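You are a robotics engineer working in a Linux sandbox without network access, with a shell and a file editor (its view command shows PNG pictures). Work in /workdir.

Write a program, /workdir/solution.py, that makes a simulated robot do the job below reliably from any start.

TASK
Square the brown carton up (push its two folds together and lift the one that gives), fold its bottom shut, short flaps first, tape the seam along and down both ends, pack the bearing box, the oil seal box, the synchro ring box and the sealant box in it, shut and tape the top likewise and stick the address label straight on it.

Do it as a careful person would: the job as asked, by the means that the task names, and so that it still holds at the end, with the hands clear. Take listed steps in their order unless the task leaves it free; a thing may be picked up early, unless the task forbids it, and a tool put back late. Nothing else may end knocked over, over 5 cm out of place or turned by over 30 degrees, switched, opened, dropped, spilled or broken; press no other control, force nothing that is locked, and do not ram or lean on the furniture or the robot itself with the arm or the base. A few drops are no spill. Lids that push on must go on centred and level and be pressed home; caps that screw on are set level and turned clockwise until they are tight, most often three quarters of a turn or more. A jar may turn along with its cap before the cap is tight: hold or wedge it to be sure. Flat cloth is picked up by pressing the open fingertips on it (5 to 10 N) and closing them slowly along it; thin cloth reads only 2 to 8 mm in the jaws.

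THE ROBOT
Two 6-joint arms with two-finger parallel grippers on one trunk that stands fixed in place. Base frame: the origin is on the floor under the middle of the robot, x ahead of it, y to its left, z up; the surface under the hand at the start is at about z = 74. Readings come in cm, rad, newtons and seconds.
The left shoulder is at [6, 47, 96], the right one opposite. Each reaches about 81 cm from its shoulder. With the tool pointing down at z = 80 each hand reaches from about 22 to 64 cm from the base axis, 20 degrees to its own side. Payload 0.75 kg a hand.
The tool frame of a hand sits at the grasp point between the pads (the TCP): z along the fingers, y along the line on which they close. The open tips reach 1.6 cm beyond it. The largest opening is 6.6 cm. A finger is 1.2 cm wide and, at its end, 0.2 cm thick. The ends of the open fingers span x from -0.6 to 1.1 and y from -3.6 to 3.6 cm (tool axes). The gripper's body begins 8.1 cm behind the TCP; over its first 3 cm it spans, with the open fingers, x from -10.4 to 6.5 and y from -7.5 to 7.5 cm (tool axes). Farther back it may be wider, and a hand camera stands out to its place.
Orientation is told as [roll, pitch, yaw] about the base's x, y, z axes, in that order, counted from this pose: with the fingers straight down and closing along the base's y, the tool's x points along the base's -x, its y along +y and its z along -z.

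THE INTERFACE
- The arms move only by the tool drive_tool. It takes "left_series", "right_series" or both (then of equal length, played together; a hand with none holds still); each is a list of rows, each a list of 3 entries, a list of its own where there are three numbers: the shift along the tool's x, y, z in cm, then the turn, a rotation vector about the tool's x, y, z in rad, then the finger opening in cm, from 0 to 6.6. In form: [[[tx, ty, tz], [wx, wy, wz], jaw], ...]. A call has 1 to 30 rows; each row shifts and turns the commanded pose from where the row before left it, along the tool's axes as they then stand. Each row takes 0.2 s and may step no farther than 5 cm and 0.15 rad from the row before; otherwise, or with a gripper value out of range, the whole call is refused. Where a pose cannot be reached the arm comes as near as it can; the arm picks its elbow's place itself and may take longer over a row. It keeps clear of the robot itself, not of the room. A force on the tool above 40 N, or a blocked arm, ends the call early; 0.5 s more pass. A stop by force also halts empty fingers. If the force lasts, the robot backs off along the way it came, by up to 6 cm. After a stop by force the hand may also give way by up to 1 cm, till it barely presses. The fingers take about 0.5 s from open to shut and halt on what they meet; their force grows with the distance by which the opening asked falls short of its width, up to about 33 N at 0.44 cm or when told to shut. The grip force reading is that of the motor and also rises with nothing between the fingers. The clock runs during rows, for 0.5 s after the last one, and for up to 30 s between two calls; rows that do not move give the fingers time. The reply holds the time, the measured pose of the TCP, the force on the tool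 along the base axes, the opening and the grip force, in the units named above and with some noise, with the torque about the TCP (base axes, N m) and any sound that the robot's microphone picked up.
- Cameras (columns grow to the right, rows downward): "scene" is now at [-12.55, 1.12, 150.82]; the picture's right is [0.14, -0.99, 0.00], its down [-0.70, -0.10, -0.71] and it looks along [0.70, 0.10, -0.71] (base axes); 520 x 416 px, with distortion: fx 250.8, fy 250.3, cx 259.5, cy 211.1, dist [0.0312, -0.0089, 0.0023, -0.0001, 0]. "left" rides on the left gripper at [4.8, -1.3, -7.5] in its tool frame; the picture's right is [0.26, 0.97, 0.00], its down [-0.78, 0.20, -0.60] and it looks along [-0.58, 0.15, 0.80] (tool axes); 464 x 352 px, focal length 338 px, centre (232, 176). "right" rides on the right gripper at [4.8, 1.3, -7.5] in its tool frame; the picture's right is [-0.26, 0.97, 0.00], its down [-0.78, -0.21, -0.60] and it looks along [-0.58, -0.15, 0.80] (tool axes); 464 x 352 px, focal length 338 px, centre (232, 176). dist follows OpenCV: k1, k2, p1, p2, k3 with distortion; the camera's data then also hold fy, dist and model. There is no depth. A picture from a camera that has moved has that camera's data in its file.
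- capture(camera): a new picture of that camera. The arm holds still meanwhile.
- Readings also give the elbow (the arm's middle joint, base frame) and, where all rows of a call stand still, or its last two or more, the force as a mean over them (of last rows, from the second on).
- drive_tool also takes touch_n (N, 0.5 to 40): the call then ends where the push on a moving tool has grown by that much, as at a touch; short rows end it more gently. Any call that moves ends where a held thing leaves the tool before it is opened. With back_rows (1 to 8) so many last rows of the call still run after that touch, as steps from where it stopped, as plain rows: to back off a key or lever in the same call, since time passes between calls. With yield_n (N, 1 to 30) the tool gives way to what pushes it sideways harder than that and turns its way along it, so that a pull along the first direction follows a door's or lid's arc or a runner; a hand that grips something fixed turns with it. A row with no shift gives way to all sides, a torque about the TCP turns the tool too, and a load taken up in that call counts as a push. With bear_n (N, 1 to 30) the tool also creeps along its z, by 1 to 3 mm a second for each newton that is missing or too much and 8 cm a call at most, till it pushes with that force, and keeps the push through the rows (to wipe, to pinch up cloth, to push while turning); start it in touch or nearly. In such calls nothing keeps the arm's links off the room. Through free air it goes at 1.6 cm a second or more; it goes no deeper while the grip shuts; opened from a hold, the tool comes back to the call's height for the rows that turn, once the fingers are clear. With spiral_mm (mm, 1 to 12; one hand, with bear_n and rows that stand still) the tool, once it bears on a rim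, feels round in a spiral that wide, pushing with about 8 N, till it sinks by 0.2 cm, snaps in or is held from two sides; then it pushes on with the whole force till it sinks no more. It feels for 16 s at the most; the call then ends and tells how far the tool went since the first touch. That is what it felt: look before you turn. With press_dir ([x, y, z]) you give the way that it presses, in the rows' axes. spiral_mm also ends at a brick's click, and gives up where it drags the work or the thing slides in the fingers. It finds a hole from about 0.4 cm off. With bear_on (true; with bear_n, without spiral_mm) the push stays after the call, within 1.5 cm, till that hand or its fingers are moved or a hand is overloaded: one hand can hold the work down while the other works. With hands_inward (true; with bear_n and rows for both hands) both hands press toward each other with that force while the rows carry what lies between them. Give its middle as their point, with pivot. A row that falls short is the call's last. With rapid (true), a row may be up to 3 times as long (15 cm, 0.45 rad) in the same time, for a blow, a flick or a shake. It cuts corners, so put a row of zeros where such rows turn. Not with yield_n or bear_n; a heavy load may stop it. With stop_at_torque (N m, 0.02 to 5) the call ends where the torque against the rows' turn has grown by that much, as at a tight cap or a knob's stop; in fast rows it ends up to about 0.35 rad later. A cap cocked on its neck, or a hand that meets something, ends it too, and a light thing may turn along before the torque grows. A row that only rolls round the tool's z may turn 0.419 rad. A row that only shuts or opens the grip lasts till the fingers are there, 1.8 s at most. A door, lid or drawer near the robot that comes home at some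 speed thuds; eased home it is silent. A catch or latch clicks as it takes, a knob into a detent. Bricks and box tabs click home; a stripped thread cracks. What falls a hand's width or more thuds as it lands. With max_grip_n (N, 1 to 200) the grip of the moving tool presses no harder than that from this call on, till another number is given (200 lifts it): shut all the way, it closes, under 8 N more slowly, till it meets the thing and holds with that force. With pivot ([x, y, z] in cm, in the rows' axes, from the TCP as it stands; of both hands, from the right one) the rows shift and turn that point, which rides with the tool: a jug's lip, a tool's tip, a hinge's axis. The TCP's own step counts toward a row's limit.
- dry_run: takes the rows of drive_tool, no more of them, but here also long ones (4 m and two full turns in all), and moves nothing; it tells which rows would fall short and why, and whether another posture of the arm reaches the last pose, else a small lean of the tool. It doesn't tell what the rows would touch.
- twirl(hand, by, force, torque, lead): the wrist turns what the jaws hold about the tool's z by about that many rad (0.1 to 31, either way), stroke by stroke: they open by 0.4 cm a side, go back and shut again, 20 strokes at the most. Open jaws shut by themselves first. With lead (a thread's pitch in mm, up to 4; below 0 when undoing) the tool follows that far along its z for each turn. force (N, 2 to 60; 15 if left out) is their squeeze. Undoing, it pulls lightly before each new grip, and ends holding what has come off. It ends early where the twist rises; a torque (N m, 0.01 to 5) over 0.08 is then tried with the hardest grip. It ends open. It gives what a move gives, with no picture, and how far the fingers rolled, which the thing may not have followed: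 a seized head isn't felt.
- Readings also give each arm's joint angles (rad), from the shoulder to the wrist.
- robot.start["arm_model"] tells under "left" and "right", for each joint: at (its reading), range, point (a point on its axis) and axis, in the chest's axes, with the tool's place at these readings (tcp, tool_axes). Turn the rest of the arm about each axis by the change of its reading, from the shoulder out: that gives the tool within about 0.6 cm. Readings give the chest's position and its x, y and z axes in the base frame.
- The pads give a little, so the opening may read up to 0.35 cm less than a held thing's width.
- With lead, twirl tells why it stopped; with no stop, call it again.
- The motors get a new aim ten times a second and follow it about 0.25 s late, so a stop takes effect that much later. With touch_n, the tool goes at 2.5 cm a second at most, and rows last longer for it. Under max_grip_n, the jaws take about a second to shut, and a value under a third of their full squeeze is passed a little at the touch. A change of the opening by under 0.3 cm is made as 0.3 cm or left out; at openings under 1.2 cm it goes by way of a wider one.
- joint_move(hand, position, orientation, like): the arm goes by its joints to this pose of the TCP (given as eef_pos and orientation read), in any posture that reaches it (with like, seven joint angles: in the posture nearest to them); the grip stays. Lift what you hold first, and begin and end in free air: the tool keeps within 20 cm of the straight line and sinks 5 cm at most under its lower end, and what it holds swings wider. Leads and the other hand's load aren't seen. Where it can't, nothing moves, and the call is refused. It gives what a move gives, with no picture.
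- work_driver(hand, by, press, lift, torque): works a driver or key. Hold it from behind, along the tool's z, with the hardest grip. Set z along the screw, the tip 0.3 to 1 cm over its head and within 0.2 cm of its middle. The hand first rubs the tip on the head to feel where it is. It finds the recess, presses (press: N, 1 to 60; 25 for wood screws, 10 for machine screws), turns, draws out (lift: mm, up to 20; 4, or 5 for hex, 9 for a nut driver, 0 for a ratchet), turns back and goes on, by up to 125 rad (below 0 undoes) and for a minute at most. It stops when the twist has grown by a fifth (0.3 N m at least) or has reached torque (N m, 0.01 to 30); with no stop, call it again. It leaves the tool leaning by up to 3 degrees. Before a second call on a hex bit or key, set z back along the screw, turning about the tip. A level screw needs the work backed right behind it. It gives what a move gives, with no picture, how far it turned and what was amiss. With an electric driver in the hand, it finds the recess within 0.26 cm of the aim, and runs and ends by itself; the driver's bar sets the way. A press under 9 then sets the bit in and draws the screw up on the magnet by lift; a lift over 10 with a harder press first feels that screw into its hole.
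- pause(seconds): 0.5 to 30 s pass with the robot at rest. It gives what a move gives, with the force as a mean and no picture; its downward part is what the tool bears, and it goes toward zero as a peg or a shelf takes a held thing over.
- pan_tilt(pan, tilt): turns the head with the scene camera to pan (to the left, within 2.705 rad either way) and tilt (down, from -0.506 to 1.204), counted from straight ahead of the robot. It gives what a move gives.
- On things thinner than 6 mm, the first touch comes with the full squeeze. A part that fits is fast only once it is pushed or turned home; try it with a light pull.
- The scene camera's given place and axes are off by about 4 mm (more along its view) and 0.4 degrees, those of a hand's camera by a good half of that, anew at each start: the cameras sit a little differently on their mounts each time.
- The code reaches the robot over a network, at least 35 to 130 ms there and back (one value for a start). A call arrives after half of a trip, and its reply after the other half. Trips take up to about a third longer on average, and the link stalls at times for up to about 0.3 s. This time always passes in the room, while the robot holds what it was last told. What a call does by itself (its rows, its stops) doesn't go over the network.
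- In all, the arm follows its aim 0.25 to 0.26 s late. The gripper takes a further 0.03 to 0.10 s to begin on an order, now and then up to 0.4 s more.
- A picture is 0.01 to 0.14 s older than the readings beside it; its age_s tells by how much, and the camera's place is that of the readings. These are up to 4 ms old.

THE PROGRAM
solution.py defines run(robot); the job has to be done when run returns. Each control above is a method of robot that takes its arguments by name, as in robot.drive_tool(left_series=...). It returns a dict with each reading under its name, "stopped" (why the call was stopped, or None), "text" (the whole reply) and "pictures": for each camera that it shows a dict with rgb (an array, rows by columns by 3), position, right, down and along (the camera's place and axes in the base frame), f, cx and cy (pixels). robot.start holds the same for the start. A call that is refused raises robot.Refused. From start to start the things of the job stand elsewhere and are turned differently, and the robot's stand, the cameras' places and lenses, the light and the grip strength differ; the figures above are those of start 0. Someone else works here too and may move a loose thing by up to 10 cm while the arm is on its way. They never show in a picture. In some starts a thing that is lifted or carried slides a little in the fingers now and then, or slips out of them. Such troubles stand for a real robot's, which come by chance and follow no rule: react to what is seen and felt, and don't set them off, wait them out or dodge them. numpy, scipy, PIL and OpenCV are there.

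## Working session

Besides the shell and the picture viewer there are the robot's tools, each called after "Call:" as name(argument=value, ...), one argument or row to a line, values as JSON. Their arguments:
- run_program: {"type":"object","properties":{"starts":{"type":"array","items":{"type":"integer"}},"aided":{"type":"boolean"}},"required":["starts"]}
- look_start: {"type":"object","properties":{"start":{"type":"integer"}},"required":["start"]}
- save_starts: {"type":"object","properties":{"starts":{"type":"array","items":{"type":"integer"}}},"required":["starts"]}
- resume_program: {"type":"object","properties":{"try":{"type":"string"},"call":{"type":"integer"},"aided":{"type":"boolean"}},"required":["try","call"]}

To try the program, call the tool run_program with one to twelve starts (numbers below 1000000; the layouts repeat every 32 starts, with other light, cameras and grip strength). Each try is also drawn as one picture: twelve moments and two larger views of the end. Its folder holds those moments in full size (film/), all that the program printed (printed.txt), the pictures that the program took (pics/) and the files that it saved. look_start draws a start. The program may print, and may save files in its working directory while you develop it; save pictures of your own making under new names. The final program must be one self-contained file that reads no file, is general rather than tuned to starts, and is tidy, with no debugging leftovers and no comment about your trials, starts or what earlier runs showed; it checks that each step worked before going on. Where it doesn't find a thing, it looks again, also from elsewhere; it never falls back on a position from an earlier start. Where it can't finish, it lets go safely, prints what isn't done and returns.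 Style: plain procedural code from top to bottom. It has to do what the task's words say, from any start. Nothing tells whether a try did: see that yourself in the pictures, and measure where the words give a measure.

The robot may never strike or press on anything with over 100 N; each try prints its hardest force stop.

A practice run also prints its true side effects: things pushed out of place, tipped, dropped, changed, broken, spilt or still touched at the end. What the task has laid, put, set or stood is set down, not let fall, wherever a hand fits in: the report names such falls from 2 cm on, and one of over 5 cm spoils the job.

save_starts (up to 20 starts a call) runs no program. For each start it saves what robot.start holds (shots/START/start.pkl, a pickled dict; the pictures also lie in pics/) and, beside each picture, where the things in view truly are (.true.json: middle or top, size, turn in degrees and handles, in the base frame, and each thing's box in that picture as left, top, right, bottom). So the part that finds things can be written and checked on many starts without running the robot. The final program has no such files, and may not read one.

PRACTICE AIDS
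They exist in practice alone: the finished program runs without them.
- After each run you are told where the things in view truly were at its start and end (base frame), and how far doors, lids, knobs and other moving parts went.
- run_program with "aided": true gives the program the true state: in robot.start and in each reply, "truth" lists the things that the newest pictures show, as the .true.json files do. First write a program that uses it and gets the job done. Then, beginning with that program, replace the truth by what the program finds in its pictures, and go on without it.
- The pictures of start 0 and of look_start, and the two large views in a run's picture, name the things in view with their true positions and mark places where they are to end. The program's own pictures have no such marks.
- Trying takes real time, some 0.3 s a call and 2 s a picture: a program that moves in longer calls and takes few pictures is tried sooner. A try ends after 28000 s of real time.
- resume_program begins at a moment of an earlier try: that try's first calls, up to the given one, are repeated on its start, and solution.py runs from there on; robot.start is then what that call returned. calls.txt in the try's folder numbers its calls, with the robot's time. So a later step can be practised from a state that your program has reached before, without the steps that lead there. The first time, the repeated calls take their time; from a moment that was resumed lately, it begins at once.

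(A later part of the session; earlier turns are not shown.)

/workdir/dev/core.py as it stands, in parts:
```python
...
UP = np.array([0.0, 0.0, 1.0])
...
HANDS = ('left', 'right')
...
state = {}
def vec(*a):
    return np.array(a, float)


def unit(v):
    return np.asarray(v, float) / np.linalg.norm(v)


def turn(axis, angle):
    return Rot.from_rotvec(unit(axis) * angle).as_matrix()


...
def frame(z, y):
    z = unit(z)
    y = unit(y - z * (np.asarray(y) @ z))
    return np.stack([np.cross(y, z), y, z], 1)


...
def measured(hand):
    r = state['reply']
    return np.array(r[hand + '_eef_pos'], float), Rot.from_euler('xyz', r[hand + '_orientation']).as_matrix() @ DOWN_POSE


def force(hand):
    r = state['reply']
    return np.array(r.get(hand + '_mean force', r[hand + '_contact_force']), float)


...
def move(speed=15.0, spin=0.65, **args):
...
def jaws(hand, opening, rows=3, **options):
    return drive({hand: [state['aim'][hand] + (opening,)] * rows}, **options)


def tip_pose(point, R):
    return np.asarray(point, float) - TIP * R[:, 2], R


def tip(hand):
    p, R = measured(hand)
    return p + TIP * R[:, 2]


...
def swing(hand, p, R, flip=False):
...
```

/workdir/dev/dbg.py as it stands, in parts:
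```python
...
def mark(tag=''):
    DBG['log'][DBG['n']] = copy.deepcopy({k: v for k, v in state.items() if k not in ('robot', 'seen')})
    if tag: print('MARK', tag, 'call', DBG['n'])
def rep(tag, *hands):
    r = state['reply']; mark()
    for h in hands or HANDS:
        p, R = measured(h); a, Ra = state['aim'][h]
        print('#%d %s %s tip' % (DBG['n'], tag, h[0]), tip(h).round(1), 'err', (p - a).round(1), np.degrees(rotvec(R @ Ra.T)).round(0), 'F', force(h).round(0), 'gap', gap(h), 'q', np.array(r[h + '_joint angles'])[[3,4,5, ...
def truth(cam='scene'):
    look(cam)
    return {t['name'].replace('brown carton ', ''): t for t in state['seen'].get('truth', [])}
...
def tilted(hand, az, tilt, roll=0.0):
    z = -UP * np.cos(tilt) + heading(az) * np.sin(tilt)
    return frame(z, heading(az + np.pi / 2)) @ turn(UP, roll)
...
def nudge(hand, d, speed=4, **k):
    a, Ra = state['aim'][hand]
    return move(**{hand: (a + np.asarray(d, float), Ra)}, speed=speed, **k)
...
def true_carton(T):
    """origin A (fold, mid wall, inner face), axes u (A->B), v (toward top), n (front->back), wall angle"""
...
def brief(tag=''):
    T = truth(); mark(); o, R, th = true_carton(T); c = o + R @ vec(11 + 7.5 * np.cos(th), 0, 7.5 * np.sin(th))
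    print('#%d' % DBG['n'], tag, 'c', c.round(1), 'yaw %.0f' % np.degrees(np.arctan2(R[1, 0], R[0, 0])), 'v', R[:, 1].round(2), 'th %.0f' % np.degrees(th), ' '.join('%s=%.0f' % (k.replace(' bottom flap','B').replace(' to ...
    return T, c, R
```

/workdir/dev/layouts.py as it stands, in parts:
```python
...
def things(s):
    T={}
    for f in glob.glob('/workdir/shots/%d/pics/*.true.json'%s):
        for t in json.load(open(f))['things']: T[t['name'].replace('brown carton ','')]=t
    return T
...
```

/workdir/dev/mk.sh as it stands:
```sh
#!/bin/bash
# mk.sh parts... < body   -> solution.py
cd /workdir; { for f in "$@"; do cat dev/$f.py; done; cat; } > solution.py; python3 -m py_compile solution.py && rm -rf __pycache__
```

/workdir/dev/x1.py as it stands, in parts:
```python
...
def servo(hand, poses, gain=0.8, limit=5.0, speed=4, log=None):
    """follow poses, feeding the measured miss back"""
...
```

```bash
cd /workdir; dev/mk.sh core dbg x1 <<'EOF'
FROM=(57,237)
def main(robot):
    T,c,R=brief()
    for jaw,pit,roll in ((0,28,-np.pi/2),(0,5,0),(0,28,0),(6.6,5,0)):
        f=-R[:,0]; n=np.cross(UP,f); pitch=np.radians(pit); q=c-1*UP
        def H(h,d,z,x=0):
            s=1 if h=='left' else -1; zz=-s*n*np.cos(pitch)-UP*np.sin(pitch)
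            return tip_pose(q+s*n*(7.85+d)+z*UP+x*f,frame(zz,np.cross(UP,zz))@turn(UP,s*roll))+(jaw,)
        B=lambda d,z,x=0,**k: move(left=H('left',d,z,x),right=H('right',d,z,x+1),**k)
        def st(tag):
            T=truth(); o,R,th=true_carton(T); cc=o+R@vec(11,0,7.5); print(tag,'c',cc.round(1),'L',(tip('left')-cc).round(1),force('left').round(),'R',(tip('right')-cc).round(1),force('right').round(),(state['reply']['stopped'] or '')[:20])
        print(jaw,pit,roll)
        B(3,1); B(3,1); B(0,1); st('at'); B(-3,1,-2,speed=5); st('sq')
        B(-3,1,-6,speed=1.5); st('slow x')
        B(-3,1,-2,speed=10); st('fast x')
        B(-3,6,-2,speed=1.5); st('slow z')
        B(-3,1,-2,speed=5); B(3,1); T=truth(); o,R,th=true_carton(T); c=o+R@vec(11,0,7.5)
EOF
```

```text
(no output)
```

Call:
resume_program(
  try="057_start15",
  call=237,
  aided=true,
)

```text
start 15: the program ran to its end; ended at 331 s after 61 calls; force stops 0; side effects: none; picture: runs/063_start15/film.png
truly, at the start (base frame, cm): brown carton middle [42.5, -2.5, 74.2], turned -90.0 degrees; bearing box middle [33.5, 17.7, 76.0], turned -86.0 degrees; brown carton inside top [38.0, -2.5, 81.8], turned -90.0 degrees; oil seal box middle [33.8, 27.3, 75.9], turned -95.0 degrees; synchro ring box middle [47.5, 17.7, 76.4], turned -93.0 degrees; sealant box middle [47.0, 27.3, 76.3], turned 2.0 degrees; address label middle [63.4, 18.0, 81.5], turned -90.0 degrees; order board middle [42.0, 22.5, 74.4], turned -90.0 degrees; brown carton left bottom flap middle [34.0, 1.0, 74.8], turned to 0.0 degrees (shut 90.0, open 0.0); brown carton front bottom flap middle [33.6, -2.5, 74.2], turned to 0.0 degrees (shut 90.0, open 0.0); brown carton back bottom flap middle [33.6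, -17.5, 75.1], turned to 0.0 degrees (shut 90.0, open 0.0); brown carton left wall middle [42.5, 1.0, 74.8], turned to 2.0 degrees (shut 90.0, open 0.0); brown carton back wall middle [42.5, -17.5, 75.1], turned to 178.0 degrees (shut 90.0, open 0.0); brown carton left top flap middle [51.0, 1.0, 74.8], turned to 0.0 degrees (shut 90.0, open 0.0); label feeder middle [66.0, 18.0, 77.7], turned -90.0 degrees; brown carton front top flap middle [51.4, -2.5, 74.2], turned to 0.0 degrees (shut 90.0, open 0.0)
truly, at the end (base frame, cm): brown carton middle [42.8, -3.3, 86.6], turned 166.0 degrees; bearing box middle [34.3, 18.4, 76.0], turned -82.0 degrees; brown carton inside top [40.9, -10.7, 91.1], turned 166.0 degrees; oil seal box middle [34.0, 27.9, 75.9], turned -91.0 degrees; synchro ring box middle [48.8, 20.3, 76.4], turned -85.0 degrees; sealant box middle [47.1, 28.8, 76.3], turned 6.0 degrees; address label middle [63.4, 18.0, 81.5], turned -90.0 degrees; brown carton back wall middle [38.4, -18.0, 86.6], turned to 92.3 degrees (shut 90.0, open 0.0); brown carton front bottom flap middle [41.9, -7.0, 91.7], turned to 89.6 degrees (shut 90.0, open 0.0); brown carton front top flap middle [42.8, -3.3, 77.8], turned to 0.1 degrees (shut 90.0, open 0.0); brown carton back bottom flap middle [39.4, -14.3, 91.7], turned to 89.4 degrees (shut 90.0, open 0.0); brown carton left wall middle [51.4, -13.4, 86.6], turned to 87.7 degrees (shut 90.0, open 0.0); brown carton right bottom flap middle [33.4, -8.9, 91.3], turned to 89.7 degrees (shut 90.0, open 0.0); brown carton right wall middle [29.8, -7.9, 86.6], turned to 87.7 degrees (shut 90.0, open 0.0); red tape gun middle [46.2, -41.0, 76.9], turned 0.0 degrees; brown carton right top flap middle [29.8, -7.8, 78.2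], turned to 0.0 degrees (shut 90.0, open 0.0)
truly, parts that move: brown carton left bottom flap turns from 90 (shut) to 0 (open) degrees: 0 at the start, 0 to 0 on the way, 0 at the end; brown carton front bottom flap turns from 90 (shut) to 0 (open) degrees: 0 at the start, 0 to 89.8 on the way, 89.6 at the end; brown carton back bottom flap turns from 90 (shut) to 0 (open) degrees: 0 at the start, 0 to 89.8 on the way, 89.4 at the end; brown carton left wall turns from 90 (shut) to 0 (open) degrees: 2 at the start, 2 to 87.7 on the way, 87.7 at the end; brown carton back wall turns from 90 (shut) to 0 (open) degrees: 178 at the start, 92.2 to 178 on the way, 92.3 at the end; brown carton left top flap turns from 90 (shut) to 0 (open) degrees: 0 at the start, 0 to 0 on the way, 0 at the end; brown carton front top flap turns from 90 (shut) to 0 (open) degrees: 0 at the start, -0.5 to 1.6 on the way, 0.1 at the end; brown carton back top flap turns from 90 (shut) to 0 (open) degrees: 1.9 at the start, -0.4 to 1.9 on the way, 1.5 at the end
#238  c [ 40.4 -13.9  86.6] yaw -177 v [ 0.  0. -1.] th 88 backB=90 backT=2 frontB=90 rightB=90 
0 28 -1.5707963267948966
at c [ 40.6 -13.9  86.6] L [-1.2  8.2 -0.9] [-6.  5.  3.] R [ 0.2 -8.  -1.3] [-2. -1. -3.] 
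sq c [ 40.9 -13.7  86.6] L [ 0.1  7.4 -1.7] [-7. 20.  4.] R [ 0.3 -7.9 -1.5] [  9. -13.  -6.] 
slow x c [ 39.2 -13.3  87.3] L [-0.9  7.3 -3.9] [10.  6. -7.] R [-2.2 -8.  -1.8] [  7. -14.  -5.] 
fast x c [ 42.  -13.4  86.7] L [-0.6  7.4 -2. ] [-7. 21.  3.] R [-1.5 -7.9 -1.1] [ -8. -15.   2.] 
slow z c [ 42.2 -13.3  90. ] L [-1.1  7.3 -2.7] [  2.  12. -10.] R [-1.5 -7.8 -0. ] [ -1. -13.  -5.] 
0 5 0
at c [ 42.  -13.5  86.6] L [-0.5  8.2 -1. ] [-6.  5.  4.] R [ 0.4 -7.9 -0.4] [-4. -1.  4.] 
sq c [ 42.6 -13.   86.6] L [-0.2  6.7 -1. ] [-7. 17.  7.] R [-0.1 -7.7 -0.6] [  6. -11.  -3.] 
slow x c [ 39.5 -12.2  86.6] L [ 0.8  6.4 -1.2] [10.  3. -1.] R [-1.2 -7.8 -0.6] [ 5. -9. -3.] 
fast x c [ 42.5 -12.2  86.7] L [ 0.9  6.4 -1.4] [-4. 16.  4.] R [-1.2 -7.7 -0.6] [ -8. -11.   6.] 
slow z c [ 42.6 -12.2  90.5] L [ 0.8  6.5 -1.8] [10.  3. -8.] R [-0.9 -7.7 -0.2] [  6. -10.  -8.] 
0 28 0
at c [ 41.8 -12.5  86.6] L [ 0.5  8.1 -0.9] [-8.  5.  3.] R [-1.  -8.3 -0.7] [-4. -1.  0.] 
sq c [ 42.  -11.5  86.6] L [ 1.7  7.  -1.3] [ 1. 12.  3.] R [-0.7 -8.1 -1.1] [  4. -12.  -2.] 
slow x c [ 41.8 -11.1  86.7] L [-1.4  7.7 -2.9] [12.  3. -6.] R [-5.1 -7.2 -1.5] [  5. -10.  -7.] 
fast x c [ 41.6 -10.7  86.6] L [ 2.3  6.6 -1.3] [-6. 18.  2.] R [-1.5 -8.2 -1.1] [-11. -13.   2.] 
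slow z c [ 41.6 -10.8  86.7] L [2.3 6.7 1.5] [ 4.  9. -6.] R [-1.5 -8.1  3. ] [ -4. -10.  -6.] 
6.6 5 0
at c [ 41.3 -11.6  86.6] L [ 1.1  7.9 -1. ] [-8.  6.  4.] R [-1.6 -8.1 -0.3] [-4. -2.  4.] 
sq c [ 42.3 -10.4  86.6] L [ 1.4  6.9 -1.4] [10.  8.  0.] R [-1.8 -7.7 -0.4] [  0. -16.   2.] 
slow x c [39.3 -9.4 86.6] L [ 1.6  7.1 -1.2] [12.  6. -1.] R [-2.2 -7.6 -0.5] [  6. -11.  -1.] 
fast x c [ 41.9 -10.3  86.6] L [ 1.6  6.9 -1.3] [-7. 18.  4.] R [-2.  -7.6 -0.5] [ -9. -15.   6.] 
slow z c [ 42.2 -10.3  90.5] L [ 1.6  6.9 -1.8] [12.  5. -8.] R [-1.9 -7.6 -0.1] [  4. -10.  -8.]
```

```bash
cd /workdir; cat runs/063*/printed.txt | cut -c1-150 | head -7
```

```text
#238  c [ 40.4 -13.9  86.6] yaw -177 v [ 0.  0. -1.] th 88 backB=90 backT=2 frontB=90 rightB=90 
0 28 -1.5707963267948966
at c [ 40.6 -13.9  86.6] L [-1.2  8.2 -0.9] [-6.  5.  3.] R [ 0.2 -8.  -1.3] [-2. -1. -3.] 
sq c [ 40.9 -13.7  86.6] L [ 0.1  7.4 -1.7] [-7. 20.  4.] R [ 0.3 -7.9 -1.5] [  9. -13.  -6.] 
slow x c [ 39.2 -13.3  87.3] L [-0.9  7.3 -3.9] [10.  6. -7.] R [-2.2 -8.  -1.8] [  7. -14.  -5.] 
fast x c [ 42.  -13.4  86.7] L [-0.6  7.4 -2. ] [-7. 21.  3.] R [-1.5 -7.9 -1.1] [ -8. -15.   2.] 
slow z c [ 42.2 -13.3  90. ] L [-1.1  7.3 -2.7] [  2.  12. -10.] R [-1.5 -7.8 -0. ] [ -1. -13.  -5.] 
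```

```bash
cd /workdir; dev/mk.sh core dbg x1 <<'EOF'
FROM=(57,233)
def main(robot):
    T,c,R=brief()
    f=-R[:,0]; n=np.cross(UP,f); q=c+.5*UP-2.5*f
    off={h:np.zeros(3) for h in HANDS}
    def H(h,d,x,z,roll,pit=4):
        s=1 if h=='left' else -1; zz=-s*n
        return tip_pose(q+s*n*(7.85+d)+z*UP+x*f,frame(zz,np.cross(UP,zz))@turn(UP,s*np.radians(roll))@turn([0,1,0],np.radians(pit)))
    def B(p,gain=.7,**k):
        G={h:H(h,*p) for h in HANDS}
        move(**{h:(G[h][0]+off[h],G[h][1],6.6) for h in HANDS},**k)
        for h in HANDS:
            e=G[h][0]-measured(h)[0]; off[h]=np.clip(off[h]+gain*(e-n*(e@n)),-5,5)
    for h in HANDS: swing(h,*H(h,4,0,6,0))
    B((3,0,0,0),speed=10); B((0.3,0,0,0),speed=10); rep('at')
    off['left']-=1.5*f; off['right']-=.7*f
    B((-3,0,0,0),speed=5); rep('sq'); brief()
    B((-3,0,4,0),speed=8); B((-3,0,8,0),speed=8); rep('up'); brief()
    B((-3,3,8,-45)); B((-3,6,6,-90)); rep('90'); brief()
    B((-3,6,2,-90),speed=5); B((-3,6,0,-90),speed=5); rep('down'); brief()
    for h in HANDS: off[h]*=0
    B((0,6,1,-90),speed=5); B((4,6,1,-90),speed=8); B((4,6,16,-90)); T,c,R=brief('free'); mark('free')
    v=R[:,1]; f=-unit(v*vec(1,1,0)); n=np.cross(UP,f); az=np.arctan2(f[1],f[0])
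    R0=tilted('right',az,np.radians(70)); g=c-10.6*f-7.68*n
    swing('right',g-7*R0[:,2],R0); servo('right',[(g-4*R0[:,2],R0),(g,R0)],speed=8); rep('at','right'); jaws('right',0,4); rep('pinch','right')
    E=c+5.4*f; E[2]=74; E1=vec(41-11.35,-14,74)
    P=[]
    for k in np.linspace(0,1,7)[1:]:
        Q=turn(n,k*np.pi/2); Y=turn(UP,-az*k); P.append((E+(E1-E)*k+.7*UP+Y@Q@(g-E),Y@Q@R0))
    for i in (0,2,4):
        servo('right',P[i:i+2],speed=10); brief()
    nudge('right',-1*UP); jaws('right',5); nudge('right',8*UP,speed=10); brief('up'); mark('upright')
EOF
```

```text
(no output)
```

Call:
resume_program(
  try="057_start15",
  call=233,
  aided=true,
)

```text
start 15: the program ran to its end; ended at 299 s after 34 calls; force stops 3, the hardest at 50 N; side effects: none; picture: runs/064_start15/film.png
truly, at the start (base frame, cm): brown carton middle [42.5, -2.5, 74.2], turned -90.0 degrees; bearing box middle [33.5, 17.7, 76.0], turned -86.0 degrees; brown carton inside top [38.0, -2.5, 81.8], turned -90.0 degrees; oil seal box middle [33.8, 27.3, 75.9], turned -95.0 degrees; synchro ring box middle [47.5, 17.7, 76.4], turned -93.0 degrees; sealant box middle [47.0, 27.3, 76.3], turned 2.0 degrees; address label middle [63.4, 18.0, 81.5], turned -90.0 degrees; order board middle [42.0, 22.5, 74.4], turned -90.0 degrees; brown carton left bottom flap middle [34.0, 1.0, 74.8], turned to 0.0 degrees (shut 90.0, open 0.0); brown carton front bottom flap middle [33.6, -2.5, 74.2], turned to 0.0 degrees (shut 90.0, open 0.0); brown carton back bottom flap middle [33.6, -17.5, 75.1], turned to 0.0 degrees (shut 90.0, open 0.0); brown carton left wall middle [42.5, 1.0, 74.8], turned to 2.0 degrees (shut 90.0, open 0.0); brown carton back wall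 middle [42.5, -17.5, 75.1], turned to 178.0 degrees (shut 90.0, open 0.0); brown carton left top flap middle [51.0, 1.0, 74.8], turned to 0.0 degrees (shut 90.0, open 0.0); label feeder middle [66.0, 18.0, 77.7], turned -90.0 degrees; brown carton front top flap middle [51.4, -2.5, 74.2], turned to 0.0 degrees (shut 90.0, open 0.0)
truly, at the end (base frame, cm): brown carton middle [51.2, -11.1, 89.5], turned -100.0 degrees; bearing box middle [34.3, 18.4, 76.0], turned -82.0 degrees; oil seal box middle [34.0, 27.9, 75.9], turned -91.0 degrees; synchro ring box middle [48.8, 20.3, 76.4], turned -85.0 degrees; sealant box middle [47.1, 28.8, 76.3], turned 6.0 degrees; address label middle [63.4, 18.0, 81.5], turned -90.0 degrees; brown carton right top flap middle [40.8, -20.4, 81.9], turned to 5.5 degrees (shut 90.0, open 0.0); brown carton right wall middle [49.1, -22.3, 81.9], turned to 88.1 degrees (shut 90.0, open 0.0); brown carton front top flap middle [42.4, -9.5, 89.4], turned to 1.4 degrees (shut 90.0, open 0.0); brown carton left top flap middle [44.8, 1.1, 81.8], turned to 1.3 degrees (shut 90.0, open 0.0); brown carton front bottom flap middle [56.1, -12.0, 85.7], turned to 89.7 degrees (shut 90.0, open 0.0); red tape gun middle [46.2, -41.0, 76.9], turned 0.0 degrees; brown carton back bottom flap middle [56.1, -12.5, 78.0], turned to 89.7 degrees (shut 90.0, open 0.0); brown carton back top flap middle [42.3, -10.0, 74.2], turned to 0.8 degrees (shut 90.0, open 0.0); brown carton back wall middle [51.1, -11.6, 74.2], turned to 91.9 degrees (shut 90.0, open 0.0); carton leaflet middle [74.0, -18.0, 87.3], turned -90.0 degrees
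truly, parts that move: brown carton left bottom flap turns from 90 (shut) to 0 (open) degrees: 0 at the start, 0 to 89.7 on the way, 89.7 at the end; brown carton front bottom flap turns from 90 (shut) to 0 (open) degrees: 0 at the start, 0 to 89.8 on the way, 89.7 at the end; brown carton back bottom flap turns from 90 (shut) to 0 (open) degrees: 0 at the start, 0 to 89.8 on the way, 89.7 at the end; brown carton left wall turns from 90 (shut) to 0 (open) degrees: 2 at the start, 2 to 88.1 on the way, 88.1 at the end; brown carton back wall turns from 90 (shut) to 0 (open) degrees: 178 at the start, 91.9 to 178 on the way, 91.9 at the end; brown carton left top flap turns from 90 (shut) to 0 (open) degrees: 0 at the start, 0 to 4.9 on the way, 1.3 at the end; brown carton front top flap turns from 90 (shut) to 0 (open) degrees: 0 at the start, -0.5 to 2.3 on the way, 1.4 at the end; brown carton right bottom flap turns from 90 (shut) to 0 (open) degrees: 89.7 at the start, 89.7 to 89.7 on the way, 89.7 at the end
#234  c [ 40.4 -13.9  86.6] yaw -177 v [-0.  0. -1.] th 88 backB=90 frontB=90 rightB=90 
#238 at l tip [37.2 -5.5 86.8] err [-0.4  0.4 -1. ] [ 1.  0. -0.] F [-4.  6.  3.] gap 6.59 q [ 1.7  2.3  1.  -2.7] 
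#238 at r tip [ 38.1 -22.3  87. ] err [-0.5 -0.1 -0.3] [-0.  1.  0.] F [-6. -1.  4.] gap 6.55 q [ 2.1  1.6  1.5 -2.8] 
#239 sq l tip [39.6 -6.5 86.9] err [ 3.2  2.7 -1.1] [1. 1. 4.] F [-7. 26.  8.] gap 6.59 q [ 1.6  2.3  1.  -2.7] 
#239 sq r tip [ 39.6 -21.5  87. ] err [ 1.6 -2.6 -0.4] [-0.  1. -4.] F [  4. -19.  -1.] gap 6.59 q [ 2.1  1.7  1.5 -2.8] 
#240  c [ 42.4 -14.   86.6] yaw 178 v [-0.  0. -1.] th 88 backB=90 frontB=90 rightB=90 
#242 up l tip [38.6 -6.5 94.7] err [ 4.7  2.9 -2.6] [2. 1. 5.] F [ 7. 11. -6.] gap 6.55 q [ 1.7  2.3  0.8 -2.5] 
#242 up r tip [ 38.6 -21.5  94.9] err [ 1.9 -2.6 -1.1] [-0.  1. -4.] F [  7. -17.  -6.] gap 6.59 q [ 2.2  1.6  1.4 -2.6] 
#243  c [ 41.2 -14.1  94.6] yaw 178 v [-0.01 -0.01 -1.  ] th 88 backB=90 frontB=90 rightB=90 
#245 90 l tip [42.3 -6.8 92.5] err [ 2.7  2.3 -2.2] [2. 1. 3.] F [-10.  20.   2.] gap 6.59 q [ 1.5  2.1  1.  -0.8] 
#245 90 r tip [ 44.4 -21.1  93.4] err [ 1.5 -2.5 -0.4] [-0.  1. -4.] F [ -6. -14.   4.] gap 6.59 q [ 1.9  1.6  1.5 -0.9] 
#246  c [ 43.7 -13.7  92.8] yaw -115 v [-1.   -0.06 -0.02] th 88 backB=90 frontB=90 leftB=90 
#248 down l tip [43.2 -6.7 86.8] err [ 2.1  2.3 -2.6] [3. 1. 2.] F [-9. 19.  1.] gap 6.59 q [ 1.4  2.1  1.  -0.9] 
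#248 down r tip [ 44.4 -21.2  87.5] err [ 1.6 -2.6  0. ] [ 0.  1. -4.] F [ -5. -13.   8.] gap 6.59 q [ 1.9  1.6  1.5 -1. ] 
#249  c [ 44.2 -13.6  86.9] yaw -104 v [-1.    0.   -0.01] th 88 backB=90 frontB=90 leftB=90 
#253 free c [ 43.8 -13.4  85.4] yaw -90 v [-1.  0.  0.] th 88 backB=90 frontB=90 leftB=90 
MARK free call 253
#256 at r tip [ 21.6 -17.6  91.5] err [-10.6   2.7  11.5] [ 42. 111.  28.] F [5. 2. 5.] gap 6.59 q [2.1 0.9 1.3 0.1] 
#257 pinch r tip [ 21.  -16.9  92.8] err [-11.3   3.4  12.8] [ 43. 111.  31.] F [-3. -1. 21.] gap 0.83 q [2.1 0.9 1.3 0.1] 
#259  c [36.6 -9.5 89. ] yaw -179 v [-0.91  0.05 -0.42] th 88 backB=90 backT=2 frontB=90 leftT=4 rightT=8 
#261  c [38.1 -6.  91. ] yaw -108 v [-0.99  0.06 -0.15] th 88 backB=90 backT=2 frontB=90 rightT=11 
#263  c [ 51.1 -11.3  81.9] yaw -100 v [-0.98  0.18 -0.  ] th 88 backB=90 frontB=90 rightT=6 
#267 up c [ 51.1 -11.3  81.9] yaw -100 v [-0.98  0.18 -0.  ] th 88 backB=90 frontB=90 rightT=6 
MARK upright call 267
```

```bash
cd /workdir; cat runs/064*/printed.txt | cut -c1-150 | head -9
```

```text
#234  c [ 40.4 -13.9  86.6] yaw -177 v [-0.  0. -1.] th 88 backB=90 frontB=90 rightB=90 
#238 at l tip [37.2 -5.5 86.8] err [-0.4  0.4 -1. ] [ 1.  0. -0.] F [-4.  6.  3.] gap 6.59 q [ 1.7  2.3  1.  -2.7] 
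#238 at r tip [ 38.1 -22.3  87. ] err [-0.5 -0.1 -0.3] [-0.  1.  0.] F [-6. -1.  4.] gap 6.55 q [ 2.1  1.6  1.5 -2.8] 
#239 sq l tip [39.6 -6.5 86.9] err [ 3.2  2.7 -1.1] [1. 1. 4.] F [-7. 26.  8.] gap 6.59 q [ 1.6  2.3  1.  -2.7] 
#239 sq r tip [ 39.6 -21.5  87. ] err [ 1.6 -2.6 -0.4] [-0.  1. -4.] F [  4. -19.  -1.] gap 6.59 q [ 2.1  1.7  1.5 -2.8] 
#240  c [ 42.4 -14.   86.6] yaw 178 v [-0.  0. -1.] th 88 backB=90 frontB=90 rightB=90 
#242 up l tip [38.6 -6.5 94.7] err [ 4.7  2.9 -2.6] [2. 1. 5.] F [ 7. 11. -6.] gap 6.55 q [ 1.7  2.3  0.8 -2.5] 
#242 up r tip [ 38.6 -21.5  94.9] err [ 1.9 -2.6 -1.1] [-0.  1. -4.] F [  7. -17.  -6.] gap 6.59 q [ 2.2  1.6  1.4 -2.6] 
#243  c [ 41.2 -14.1  94.6] yaw 178 v [-0.01 -0.01 -1.  ] th 88 backB=90 frontB=90 rightB=90 
```

```bash
cd /workdir; for r in 018 029 031 035 038 039 045; do echo "=== $r"; awk '/^def main/{p=1} p' runs/${r}_*/solution.py; done; cat runs/018_*/printed.txt | cut -c1-170 | tail -22
```

```text
=== 018
def main(robot):
    RL=tilted('left',-np.pi/2,0.55); RR=tilted('right',np.pi/2,0.35)
    x=42.5; t=np.radians(105)
    state['aim']['right']=tip_pose([x,-13.5-14*np.cos(t),74.4+14*np.sin(t)],RR)
    state['jaw']={'left':5,'right':5}
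    RL2=tilted('left',-np.pi/2,0.9)
    move(left=tip_pose([45,-1,74.4],RL2),right=tip_pose([44,-23,88.5],RR),speed=5); rep('shift'); T=show()
    yA=T['inside']['top'][1]+11
    C=lambda d,e=0: tip_pose([44.5,yA-22-(15+e)*np.cos(np.radians(d)),74.3+(15+e)*np.sin(np.radians(d))],RR)
    def Cin(d):
        p,R=C(d); return (p+vec(0,-0.3,-1.0),R)
    for d in (100,115): move(right=Cin(d),speed=5); rep('d%d'%d,'right'); show()
    nudge('left',[0,4,1]); nudge('left',[0,12,12],speed=10); show('left off')
    for d in (125,135,145): move(right=Cin(d),speed=5); rep('d%d'%d,'right'); show()
    for d in (135,125,110,100,90,75): 
        p,R=C(d); move(right=(p+vec(0,-1.5,0),R),speed=5); rep('d%d'%d,'right'); show()
    robot.pause(seconds=10); show('10s')
=== 029
def main(robot):
    state['jaw']={'left':5,'right':5}
    T=show(); c,R,th=true_box(T); u,v=R[:,0],R[:,1]; az=np.arctan2(v[1],v[0])
    move(left=(vec(38,28,102),DOWN_POSE,5),right=(state['aim']['right'][0]*[1,1,0]+[0,0,102],None,5))
    t0=1.3
    R0=tilted('right',az,t0,-np.pi/2); g=c+7.65*UP-10.8*v
    move(right=[(g-8*v+12*UP,tilted('right',az,.8,-np.pi/2)),(g-7*R0[:,2],R0)]); rep('before','right'); look('right')
    move(right=(g,R0),speed=8); rep('at','right'); show()
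    jaws('right',0,4); rep('grip','right'); true_box(show())
    goal=vec(42,-12,0); path=[]
    for k in np.linspace(0,1,7)[1:]:
        b=k*np.pi/2
        piv=(c+12.6*v)*[1,1,0]*(1-k)+(goal-7.85*v)*k+(74+1.5*min(1,2*k))*UP
        path.append((piv+turn(-u,b)@(-23.4*v+15.5*UP),tilted('right',az,t0*(1-k),-np.pi/2)))
    move(right=path[:3],speed=10); rep('half','right'); true_box(show())
    move(right=path[3:],speed=10); rep('up','right'); true_box(show())
    p,Rh=path[-1]; 
    path=[(goal+turn(UP,a)@(p-goal),turn(UP,a)@Rh) for a in np.linspace(0,-np.pi/2-az,5)[1:]]
    move(right=path,speed=10); rep('yawed','right'); true_box(show())
    nudge('right',-2.2*UP); rep('down','right'); true_box(show())
    jaws('right',4,3); nudge('right',8*UP,10); rep('free','right'); true_box(show())
    mark('stood')
=== 031
def main(robot):
    T,c,R=brief(); u=R[:,0]; n=np.cross(UP,-u)
    nudge('right',2*UP); jaws('right',0,2)
    for o,roll in ((u,-np.pi/2),(-u,np.pi/2)):
        H=c+11*o+4.68*UP; Rh=tilted('right',np.arctan2(o[1],o[0]),0.45,roll)
        P=lambda a,b: tip_pose(H-a*o+b*UP,Rh)
        move(right=P(-2,11)); 
        move(right=[P(*k) for k in ((-1.8,6.6),(0,6),(1.5,5.2),(3,4.2),(4.5,2.5),(4.9,0),(4.9,-5))],speed=8); rep('deep','right'); brief()
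        move(right=P(4.9,11),speed=12); brief()
    T,c,R=brief()
    RL=tilted('left',np.arctan2(-n[1],-n[0]),1.45); RR=tilted('right',np.arctan2(n[1],n[0]),1.45)
    L=lambda a,b,Rr=RL: tip_pose(c+(7.5-a)*n+(5.05+b)*UP,Rr)
    Q=lambda a,b: tip_pose(c-(7.5-a)*n+(5.05+b)*UP,RR)
    for h,g in (('left',L(1,12)),('right',Q(1,12))):
        print(h,joints(h),joints_for(h,*g),joints_for(h,*g,True))
    mark('shorts')
=== 035
def main(robot):
    T,c,R=brief(); f=-R[:,0]; n=np.cross(UP,f); az=np.arctan2(f[1],f[0])
    Rh=tilted('right',az,0.62,np.pi/2); top=c+5.0*UP
    Hh=lambda b,x=5.7: tip_pose(top+x*f-3*n+b*UP-3.45*Rh[:,1],Rh)
    RL=tilted('left',az-np.pi/2,1.45); RR=tilted('right',az+np.pi/2,1.45); RL2=tilted('left',az-np.pi/2,1.3)
    L=lambda a,b,Rr=RL,x=6.5: tip_pose(top+(7.5-a)*n+b*UP+x*f,Rr)
    move(right=Hh(12)+(6.6,),left=L(-3,13)+(0,))
    move(right=Hh(4),left=L(2,10)); brief('ready')
    move(right=Hh(-1.8,5),speed=5); rep('hold','right'); brief()
    move(left=[L(*k) for k in ((1.8,7.5),(3.5,6.3),(5,5.3))],speed=5); rep('l','left'); brief()
    for a,b in ((6.3,4.2),(7,3)):
        move(left=L(a,b),speed=5); rep(str((a,b)),'left'); brief()
    move(right=Hh(14),speed=8); brief('out')
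    move(left=L(6,-0.5),speed=5); rep('down','left'); brief()
    move(left=[L(5,6),L(-3,12)],speed=8); brief('rel')
    mark('one')
=== 038
def main(robot):
    T,c,R=brief(); f=-R[:,0]; n=np.cross(UP,f); az=np.arctan2(f[1],f[0]); top=c+5.05*UP
    RR=tilted('right',az+np.pi/2,1.1); RL=tilted('left',az-np.pi/2,1.1)
    def P(s,al,pre,x,lead=2.2,r=7.5):
        Rr=RL if s>0 else RR
        al=np.radians(al); e=top+x*f+s*n*(7.5-r*np.sin(al)+.35*np.cos(al))+UP*(r*np.cos(al)+.35*np.sin(al)-pre)
        return tip_pose(e+lead*(Rr[:,2]-.3*Rr[:,0])-.6*Rr[:,0],Rr)
    move(right=(vec(42,-28,110),None,0)); swing('right',*P(-1,0,-6,-4))
    move(left=P(1,38,-3,5)+(0,),right=P(-1,0,-2,-4))
    move(left=[P(1,38,1,5),P(1,48,2,5)],right=[P(-1,0,0,-4),P(-1,0,1.5,-4)],speed=5); rep('pin'); brief()
    move(right=[P(-1,a,2,-4) for a in (15,30)],speed=5); rep('r30','right'); brief()
    move(right=[P(-1,a,2,-4) for a in (45,60,75,90)],speed=5); rep('r90','right'); brief()
    move(right=[P(-1,a,0,-4) for a in (70,50,40)]+[P(-1,40,-2,-4,0,5.7)],speed=8); brief('hop')
    move(right=[P(-1,a,p,-4,0,5.7) for a,p in ((45,1),(60,1.5),(75,2),(90,2.2))],speed=5); rep('face','right'); brief()
    move(left=[P(1,a,p,5) for a,p in ((60,2),(75,2.5),(90,4.5))],speed=5); rep('l90','left'); brief()
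    move(right=P(-1,90,-8,-4,0,3),speed=8); rep('held','left'); brief(); look('right'); look('left')
    mark('held')
=== 039
def main(robot):
    T,c,R=brief(); P=flapP(c,-R[:,0])
    move(right=[P(-1,70,0,-4),P(-1,55,-2,-4),P(-1,50,-4.5,-4),P(-1,47,-4,-4,0,5.7)],speed=8); brief('hop')
    move(right=[P(-1,a,p,-4,0,5.7) for a,p in ((47,.5),(60,1.2),(75,1.5),(90,1.5))],speed=5); rep('face','right'); brief()
    move(left=[P(1,a,p,5) for a,p in ((60,2),(75,2.5),(90,4))],speed=5); rep('l90','left'); brief()
    move(right=P(-1,90,-8,-4,0,5),speed=8); rep('held','left'); brief(); look('right'); look('left')
    mark('held')
=== 045
def main(robot):
    T,c,R=brief(); P=flapP(c,-R[:,0]); xl,xr=-4,4
    move(right=(vec(42,-28,110),None,0)); swing('right',*P(-1,0,-6,xr))
    move(left=P(1,38,-3,xl)+(0,),right=P(-1,0,-2,xr))
    move(left=[P(1,38,1,xl),P(1,48,2,xl)],right=[P(-1,0,0,xr),P(-1,0,1.5,xr)],speed=5)
    move(right=[P(-1,a,2,xr) for a in (15,30,45,60,75,90)],speed=5)
    T,c,R=brief(); P=flapP(c,-R[:,0])
    move(right=[P(-1,70,0,xr),P(-1,55,-2,xr),P(-1,50,-4.5,xr),P(-1,47,-4,xr,0,5.7)],speed=8)
    move(right=[P(-1,a,p,xr,0,5.7) for a,p in ((47,.5),(60,1.2),(75,1.5),(90,1.5))],speed=5); brief()
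    move(left=[P(1,a,p,xl) for a,p in ((60,2),(75,2.5),(90,4))],speed=5); rep('l90','left')
    move(right=P(-1,90,-8,xr,0,5),speed=8)
    T,c,R=brief('held'); f=-R[:,0]; state['box']=(c,f)
    nominal_grip(32); state['grip']=(vec(-19,3.3,-0.9),state['grip'][1])
    p,G=true_gun({'red tape gun':{'centre':(44.9,-40.4,76.9),'yaw':0}}); g=gun_tool(p,G)
    swing('right',g[0]+16*UP,g[1]); jaws('right',5)
    servo('right',[(g[0]+z*UP,g[1]) for z in (5,4,1.5,0)],speed=8); rep('at','right')
    jaws('right',0,5); nudge('right',20*UP,speed=8)
    robot.pan_tilt(pan=-0.2,tilt=0.8)
    t=-f; top=c+5.4*UP; G=gun_R(t,np.radians(-8))
    move(right=[(vec(38,-40,112),None),gun_tool(top+15*f+6*UP+vec(0,-14,0),G),gun_tool(top+15*f+6*UP,G)],speed=12)
    T=truth(); true_grip(T); gun_st('hover',top); mark('hover')
#5 d115 r tip [ 44.2 -16.4  87.1] err [-0.3 -0.4  0.2] [-0.  0. -0.] F [-8. -6.  3.] gap 5.0 q [ 1.6  0.4  1.  -1.2] 
#6  TRUTH backW=57 leftW=123 rightW=123 [([41.2, -13.6, 81.8], -88.0, None), ([45.6, -13.4, 74.2], -88.0, 0)]
#9 left off TRUTH backW=57 leftW=123 rightW=123 [([41.3, -13.5, 81.8], -87.0, None), ([45.7, -13.3, 74.2], -87.0, 0)]
#10 d125 r tip [ 44.1 -14.   85.7] err [-0.4 -0.3  0.1] [-0.  0.  0.] F [-7. -6.  1.] gap 5.0 q [ 1.6  0.4  0.9 -1.2] 
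#11  TRUTH backW=48 leftW=132 rightW=132 [([41.3, -13.2, 81.8], -87.0, None), ([45.7, -12.9, 74.2], -87.0, 0)]
#12 d135 r tip [ 44.8 -12.3  85.1] err [ 0.3 -0.6  1.1] [ 0. -0. -1.] F [ -7. -10.  12.] gap 5.0 q [ 1.5  0.4  0.9 -1.1] 
#13  TRUTH backW=45 leftW=135 rightW=135 [([41.8, -12.2, 81.8], -87.0, None), ([46.2, -11.9, 74.2], -87.0, 0)]
#14 d145 r tip [ 45.8 -10.5  85.1] err [ 1.3 -0.6  3.2] [ 2. -2. -1.] F [-13. -16.  28.] gap 5.08 q [ 1.4  0.4  0.9 -1.1] 
#15  TRUTH backW=45 leftW=135 rightW=135 [([42.7, -10.4, 81.8], -87.0, None), ([47.2, -10.1, 74.2], -87.0, 0)]
#16 d135 r tip [ 44.3 -12.3  84.8] err [-0.2  0.6 -0.1] [ 0.  0. -0.] F [7. 6. 1.] gap 5.0 q [ 1.5  0.4  0.9 -1.2] 
#17  TRUTH backW=45 frontB=1 leftW=135 rightW=135 [([41.6, -11.6, 81.8], -86.0, None), ([46.0, -11.3, 74.2], -86.0, 0)]
#18 d125 r tip [ 44.4 -14.8  85.7] err [-0.1  0.1 -0.8] [-0.  1. -0.] F [10.  6. -4.] gap 5.0 q [ 1.6  0.4  0.9 -1.2] 
#19  TRUTH backW=55 frontB=1 leftW=125 rightW=125 [([41.6, -11.6, 81.8], -86.0, None), ([46.0, -11.3, 74.2], -86.0, 0)]
#20 d110 r tip [ 44.5 -18.3  87.6] err [ 0.   0.  -0.7] [-0.  1.  0.] F [ 9.  6. -2.] gap 5.0 q [ 1.6  0.4  1.  -1.2] 
#21  TRUTH backW=71 leftW=109 rightW=109 [([41.5, -11.6, 81.8], -86.0, None), ([46.0, -11.3, 74.2], -86.0, 0)]
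#22 d100 r tip [ 44.5 -20.8  88.4] err [ 0.   0.2 -0.7] [-0.  0.  0.] F [10.  5. -2.] gap 5.0 q [ 1.7  0.4  1.  -1.3] 
#23  TRUTH backW=81 leftW=99 rightW=99 [([41.5, -11.6, 81.8], -86.0, None), ([46.0, -11.3, 74.2], -86.0, 0)]
#24 d90 r tip [ 44.4 -23.3  88.5] err [-0.   0.2 -0.8] [-0.  1.  0.] F [10.  4. -3.] gap 5.0 q [ 1.7  0.4  1.  -1.4] 
#25  TRUTH backW=90 leftW=90 rightW=90 [([41.5, -11.6, 81.8], -86.0, None), ([46.0, -11.3, 74.2], -86.0, 0)]
#26 d75 r tip [ 44.4 -27.3  88.2] err [-0.   0.1 -0.6] [-0.  1.  0.] F [ 9.  4. -2.] gap 5.0 q [ 1.8  0.4  1.  -1.5] 
#27  TRUTH backW=91 leftW=89 rightW=89 [([41.5, -11.6, 81.8], -86.0, None), ([46.0, -11.3, 74.2], -86.0, 0), ([44.9, -40.4, 76.9], 0.0, 0)]
#28 10s TRUTH backW=91 leftW=89 rightW=89 [([41.5, -11.6, 81.8], -86.0, None), ([46.0, -11.3, 74.2], -86.0, 0), ([44.9, -40.4, 76.9], 0.0, 0)]
```

```bash
cd /workdir
cat dev/layouts.py; python3 - <<'E'
import sys; sys.path.insert(0,'/workdir/dev')
from layouts import *
import numpy as np
for s in range(32):
    T=things(s); o='%2d '%s
    b=T.get('order board')
    if b:
        a=np.radians(b['yaw']); o+='board %3.0f %3.0f %4.0f edge %3.0f | '%(*b['centre'][:2],b['yaw'],b['centre'][1]-10*abs(np.sin(a))-13*abs(np.cos(a)))
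    for k in ('bearing box','oil seal box','synchro ring box','sealant box','address label'):
        if k in T:
            p=np.array(T[k]['centre'][:2]); o+='%s L%2.0f R%2.0f '%(k[:2],np.linalg.norm(p-[6,47]),np.linalg.norm(p-[6,-47]))
    if 'address label' in T: o+=str(T['address label']['centre'][:2])+' %.0f'%T['address label']['yaw']
    print(o)
E
```

```text
import json,glob,numpy as np
def things(s):
    T={}
    for f in glob.glob('/workdir/shots/%d/pics/*.true.json'%s):
        for t in json.load(open(f))['things']: T[t['name'].replace('brown carton ','')]=t
    return T
def rect(c,yaw,sx,sy):
    a=np.radians(yaw); u=np.array([np.cos(a),np.sin(a)]); v=np.array([-u[1],u[0]])
    return np.array([c[:2]+i*sx/2*u+j*sy/2*v for i,j in ((-1,-1),(1,-1),(1,1),(-1,1))])

def flatpose(T):
    off={'brown carton':(11,0),'left wall':(7.5,0),'right wall':(29.5,0),'back wall':(26,0),'front bottom flap':(11,-8.85),'back bottom flap':(26,-8.85),'left bottom flap':(7.5,-8.5),'right bottom flap':(29.5,-8.5),'front top flap':(11,8.85),'back top flap':(26,8.85),'left top flap':(7.5,8.5),'right top flap':(29.5,8.5)}
    m=np.array([off[k] for k in off if k in T]); w=np.array([T[k]['centre'][:2] for k in off if k in T])
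    z=np.vdot((m-m.mean(0))@[1,1j],(w-w.mean(0))@[1,1j]); a=np.angle(z); A=w.mean(0)@[1,1j]-np.exp(1j*a)*(m.mean(0)@[1,1j])
    return np.array([A.real,A.imag]),a
if __name__=='__main__':
  for s in range(32):
    T=things(s); A,a=flatpose(T); u=np.array([np.cos(a),np.sin(a)])
    b=T.get('order board'); g=T.get('red tape gun')
    print(s,'A',A.round(),'yaw %.0f'%np.degrees(a),'dL %.0f'%np.hypot(*(A-[6,47])),'C',(A+37*u).round(),'B',b and (np.round(b['centre'][:2]),b['yaw']),'G',g and (np.round(g['centre'][:2]),g['yaw']),'lab',np.round(T.get('address label',{}).get('centre',[0,0])[:2]))
 0 board  43  27   19 edge  11 | be L52 R81 oi L46 R74 sy L42 R90 se L35 R83 ad L66 R87 [64.8, 17.3] -101
 1 board  39  28   -9 edge  13 | be L46 R75 oi L38 R72 sy L41 R88 se L32 R85 ad L58 R86 [58.0, 22.0] -86
 2 board  43  20  169 edge   6 | be L38 R84 oi L48 R86 sy L44 R70 se L52 R74 ad L70 R86 [66.8, 13.3] -111
 3 board  42  22   66 edge   8 | be L52 R84 oi L53 R74 sy L38 R83 se L40 R73 ad L65 R86 [64.0, 16.6] -85
 4 board  44  25   21 edge   9 | be L54 R80 oi L49 R72 sy L44 R89 se L38 R81 ad L70 R80 [64.0, 8.7] -92
 5 board  44  21  152 edge   5 | be L41 R87 oi L50 R86 sy L42 R73 se L51 R73 ad L70 R80 [64.3, 7.8] -85
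 6 be L62 R69 oi L67 R60 sy L50 R65 se L56 R56 ad L81 R67 [62.8, -11.3] -92
 7 board  40  23  175 edge   9 | be L33 R85 oi L43 R87 sy L41 R71 se L48 R75 ad L65 R77 [58.7, 9.4] -94
 8 board  51  22  -89 edge  12 | be L47 R74 oi L42 R82 sy L59 R82 se L54 R89 ad L70 R91 [69.5, 18.5] -91
 9 board  38   4  178 edge  -9 | be L44 R66 oi L51 R70 sy L55 R53 se L60 R58 ad L79 R70 [63.4, -7.0] -90
10 board  42  22  -45 edge   6 | be L48 R68 oi L38 R72 sy L49 R82 se L40 R84 ad L67 R83 [63.9, 12.6] -91
11 board  40  25   87 edge  15 | be L46 R88 oi L50 R79 sy L33 R83 se L39 R74 ad L64 R84 [61.5, 16.0] -76
12 board  40  15  -88 edge   4 | be L45 R63 oi L38 R71 sy L54 R70 se L48 R78 ad L66 R81 [61.7, 11.3] -91
13 board  39  23   12 edge   8 | be L51 R74 oi L45 R68 sy L41 R85 se L34 R79 ad L63 R79 [58.8, 12.1] -73
14 board  41  20  -87 edge   9 | be L42 R67 oi L35 R76 sy L52 R74 se L46 R82 ad L62 R84 [60.6, 17.4] -90
15 board  42  22  -90 edge  12 | be L40 R70 oi L34 R79 sy L51 R77 se L45 R85 ad L64 R87 [63.4, 18.0] -90
16 board  42  16  -93 edge   5 | be L45 R64 oi L38 R74 sy L55 R71 se L49 R79 ad L71 R82 [65.6, 9.2] -87
17 board  45  22  157 edge   6 | be L41 R87 oi L51 R88 sy L43 R73 se L52 R75 ad L70 R82 [65.4, 9.8] -97
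18 board  41  12  159 edge  -4 | be L42 R77 oi L51 R78 sy L48 R63 se L56 R65 ad L71 R78 [63.4, 5.2] -109
19 board  41  15   -8 edge   1 | be L56 R65 oi L49 R62 sy L49 R78 se L41 R74 ad L66 R76 [59.2, 7.5] -87
20 board  41  17  -91 edge   6 | be L44 R65 oi L37 R74 sy L53 R71 se L47 R79 ad L65 R81 [61.2, 11.9] -83
21 board  44  20   94 edge   9 | be L51 R86 oi L56 R78 sy L39 R78 se L46 R70 ad L67 R81 [62.8, 10.7] -95
22 board  43  17  -91 edge   7 | be L45 R66 oi L38 R75 sy L55 R73 se L49 R81 ad L67 R82 [62.8, 11.7] -88
23 board  42   3  114 edge -11 | be L55 R72 oi L64 R67 sy L51 R60 se L60 R55 ad L82 R69 [64.8, -10.2] -86
24 board  38  23  -17 edge   8 | be L48 R70 oi L39 R68 sy L43 R83 se L34 R82 ad L66 R77 [59.4, 8.3] -62
25 board  42  17  -89 edge   6 | be L45 R65 oi L38 R74 sy L55 R72 se L48 R80 ad L66 R82 [62.7, 12.9] -97
26 board  39   8  -90 edge  -2 | be L50 R56 oi L42 R65 sy L58 R63 se L51 R71 ad L77 R68 [60.4, -6.8] -83
27 board  42  14 -103 edge   2 | be L44 R64 oi L39 R74 sy L56 R68 se L51 R77 ad L66 R82 [62.1, 12.8] -96
28 board  41   5  130 edge -11 | be L51 R72 oi L60 R69 sy L50 R59 se L60 R56 ad L84 R69 [65.1, -12.2] -84
29 board  43  23  -62 edge   8 | be L45 R69 oi L36 R76 sy L51 R81 se L43 R86 ad L70 R82 [65.0, 9.4] -84
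30 board  45  21   31 edge   5 | be L56 R79 oi L53 R70 sy L44 R85 se L40 R77 ad L70 R90 [69.0, 17.2] -80
31 board  41  19   83 edge   8 | be L51 R83 oi L55 R74 sy L38 R78 se L44 R69 ad L63 R84 [60.9, 16.6] -89
```

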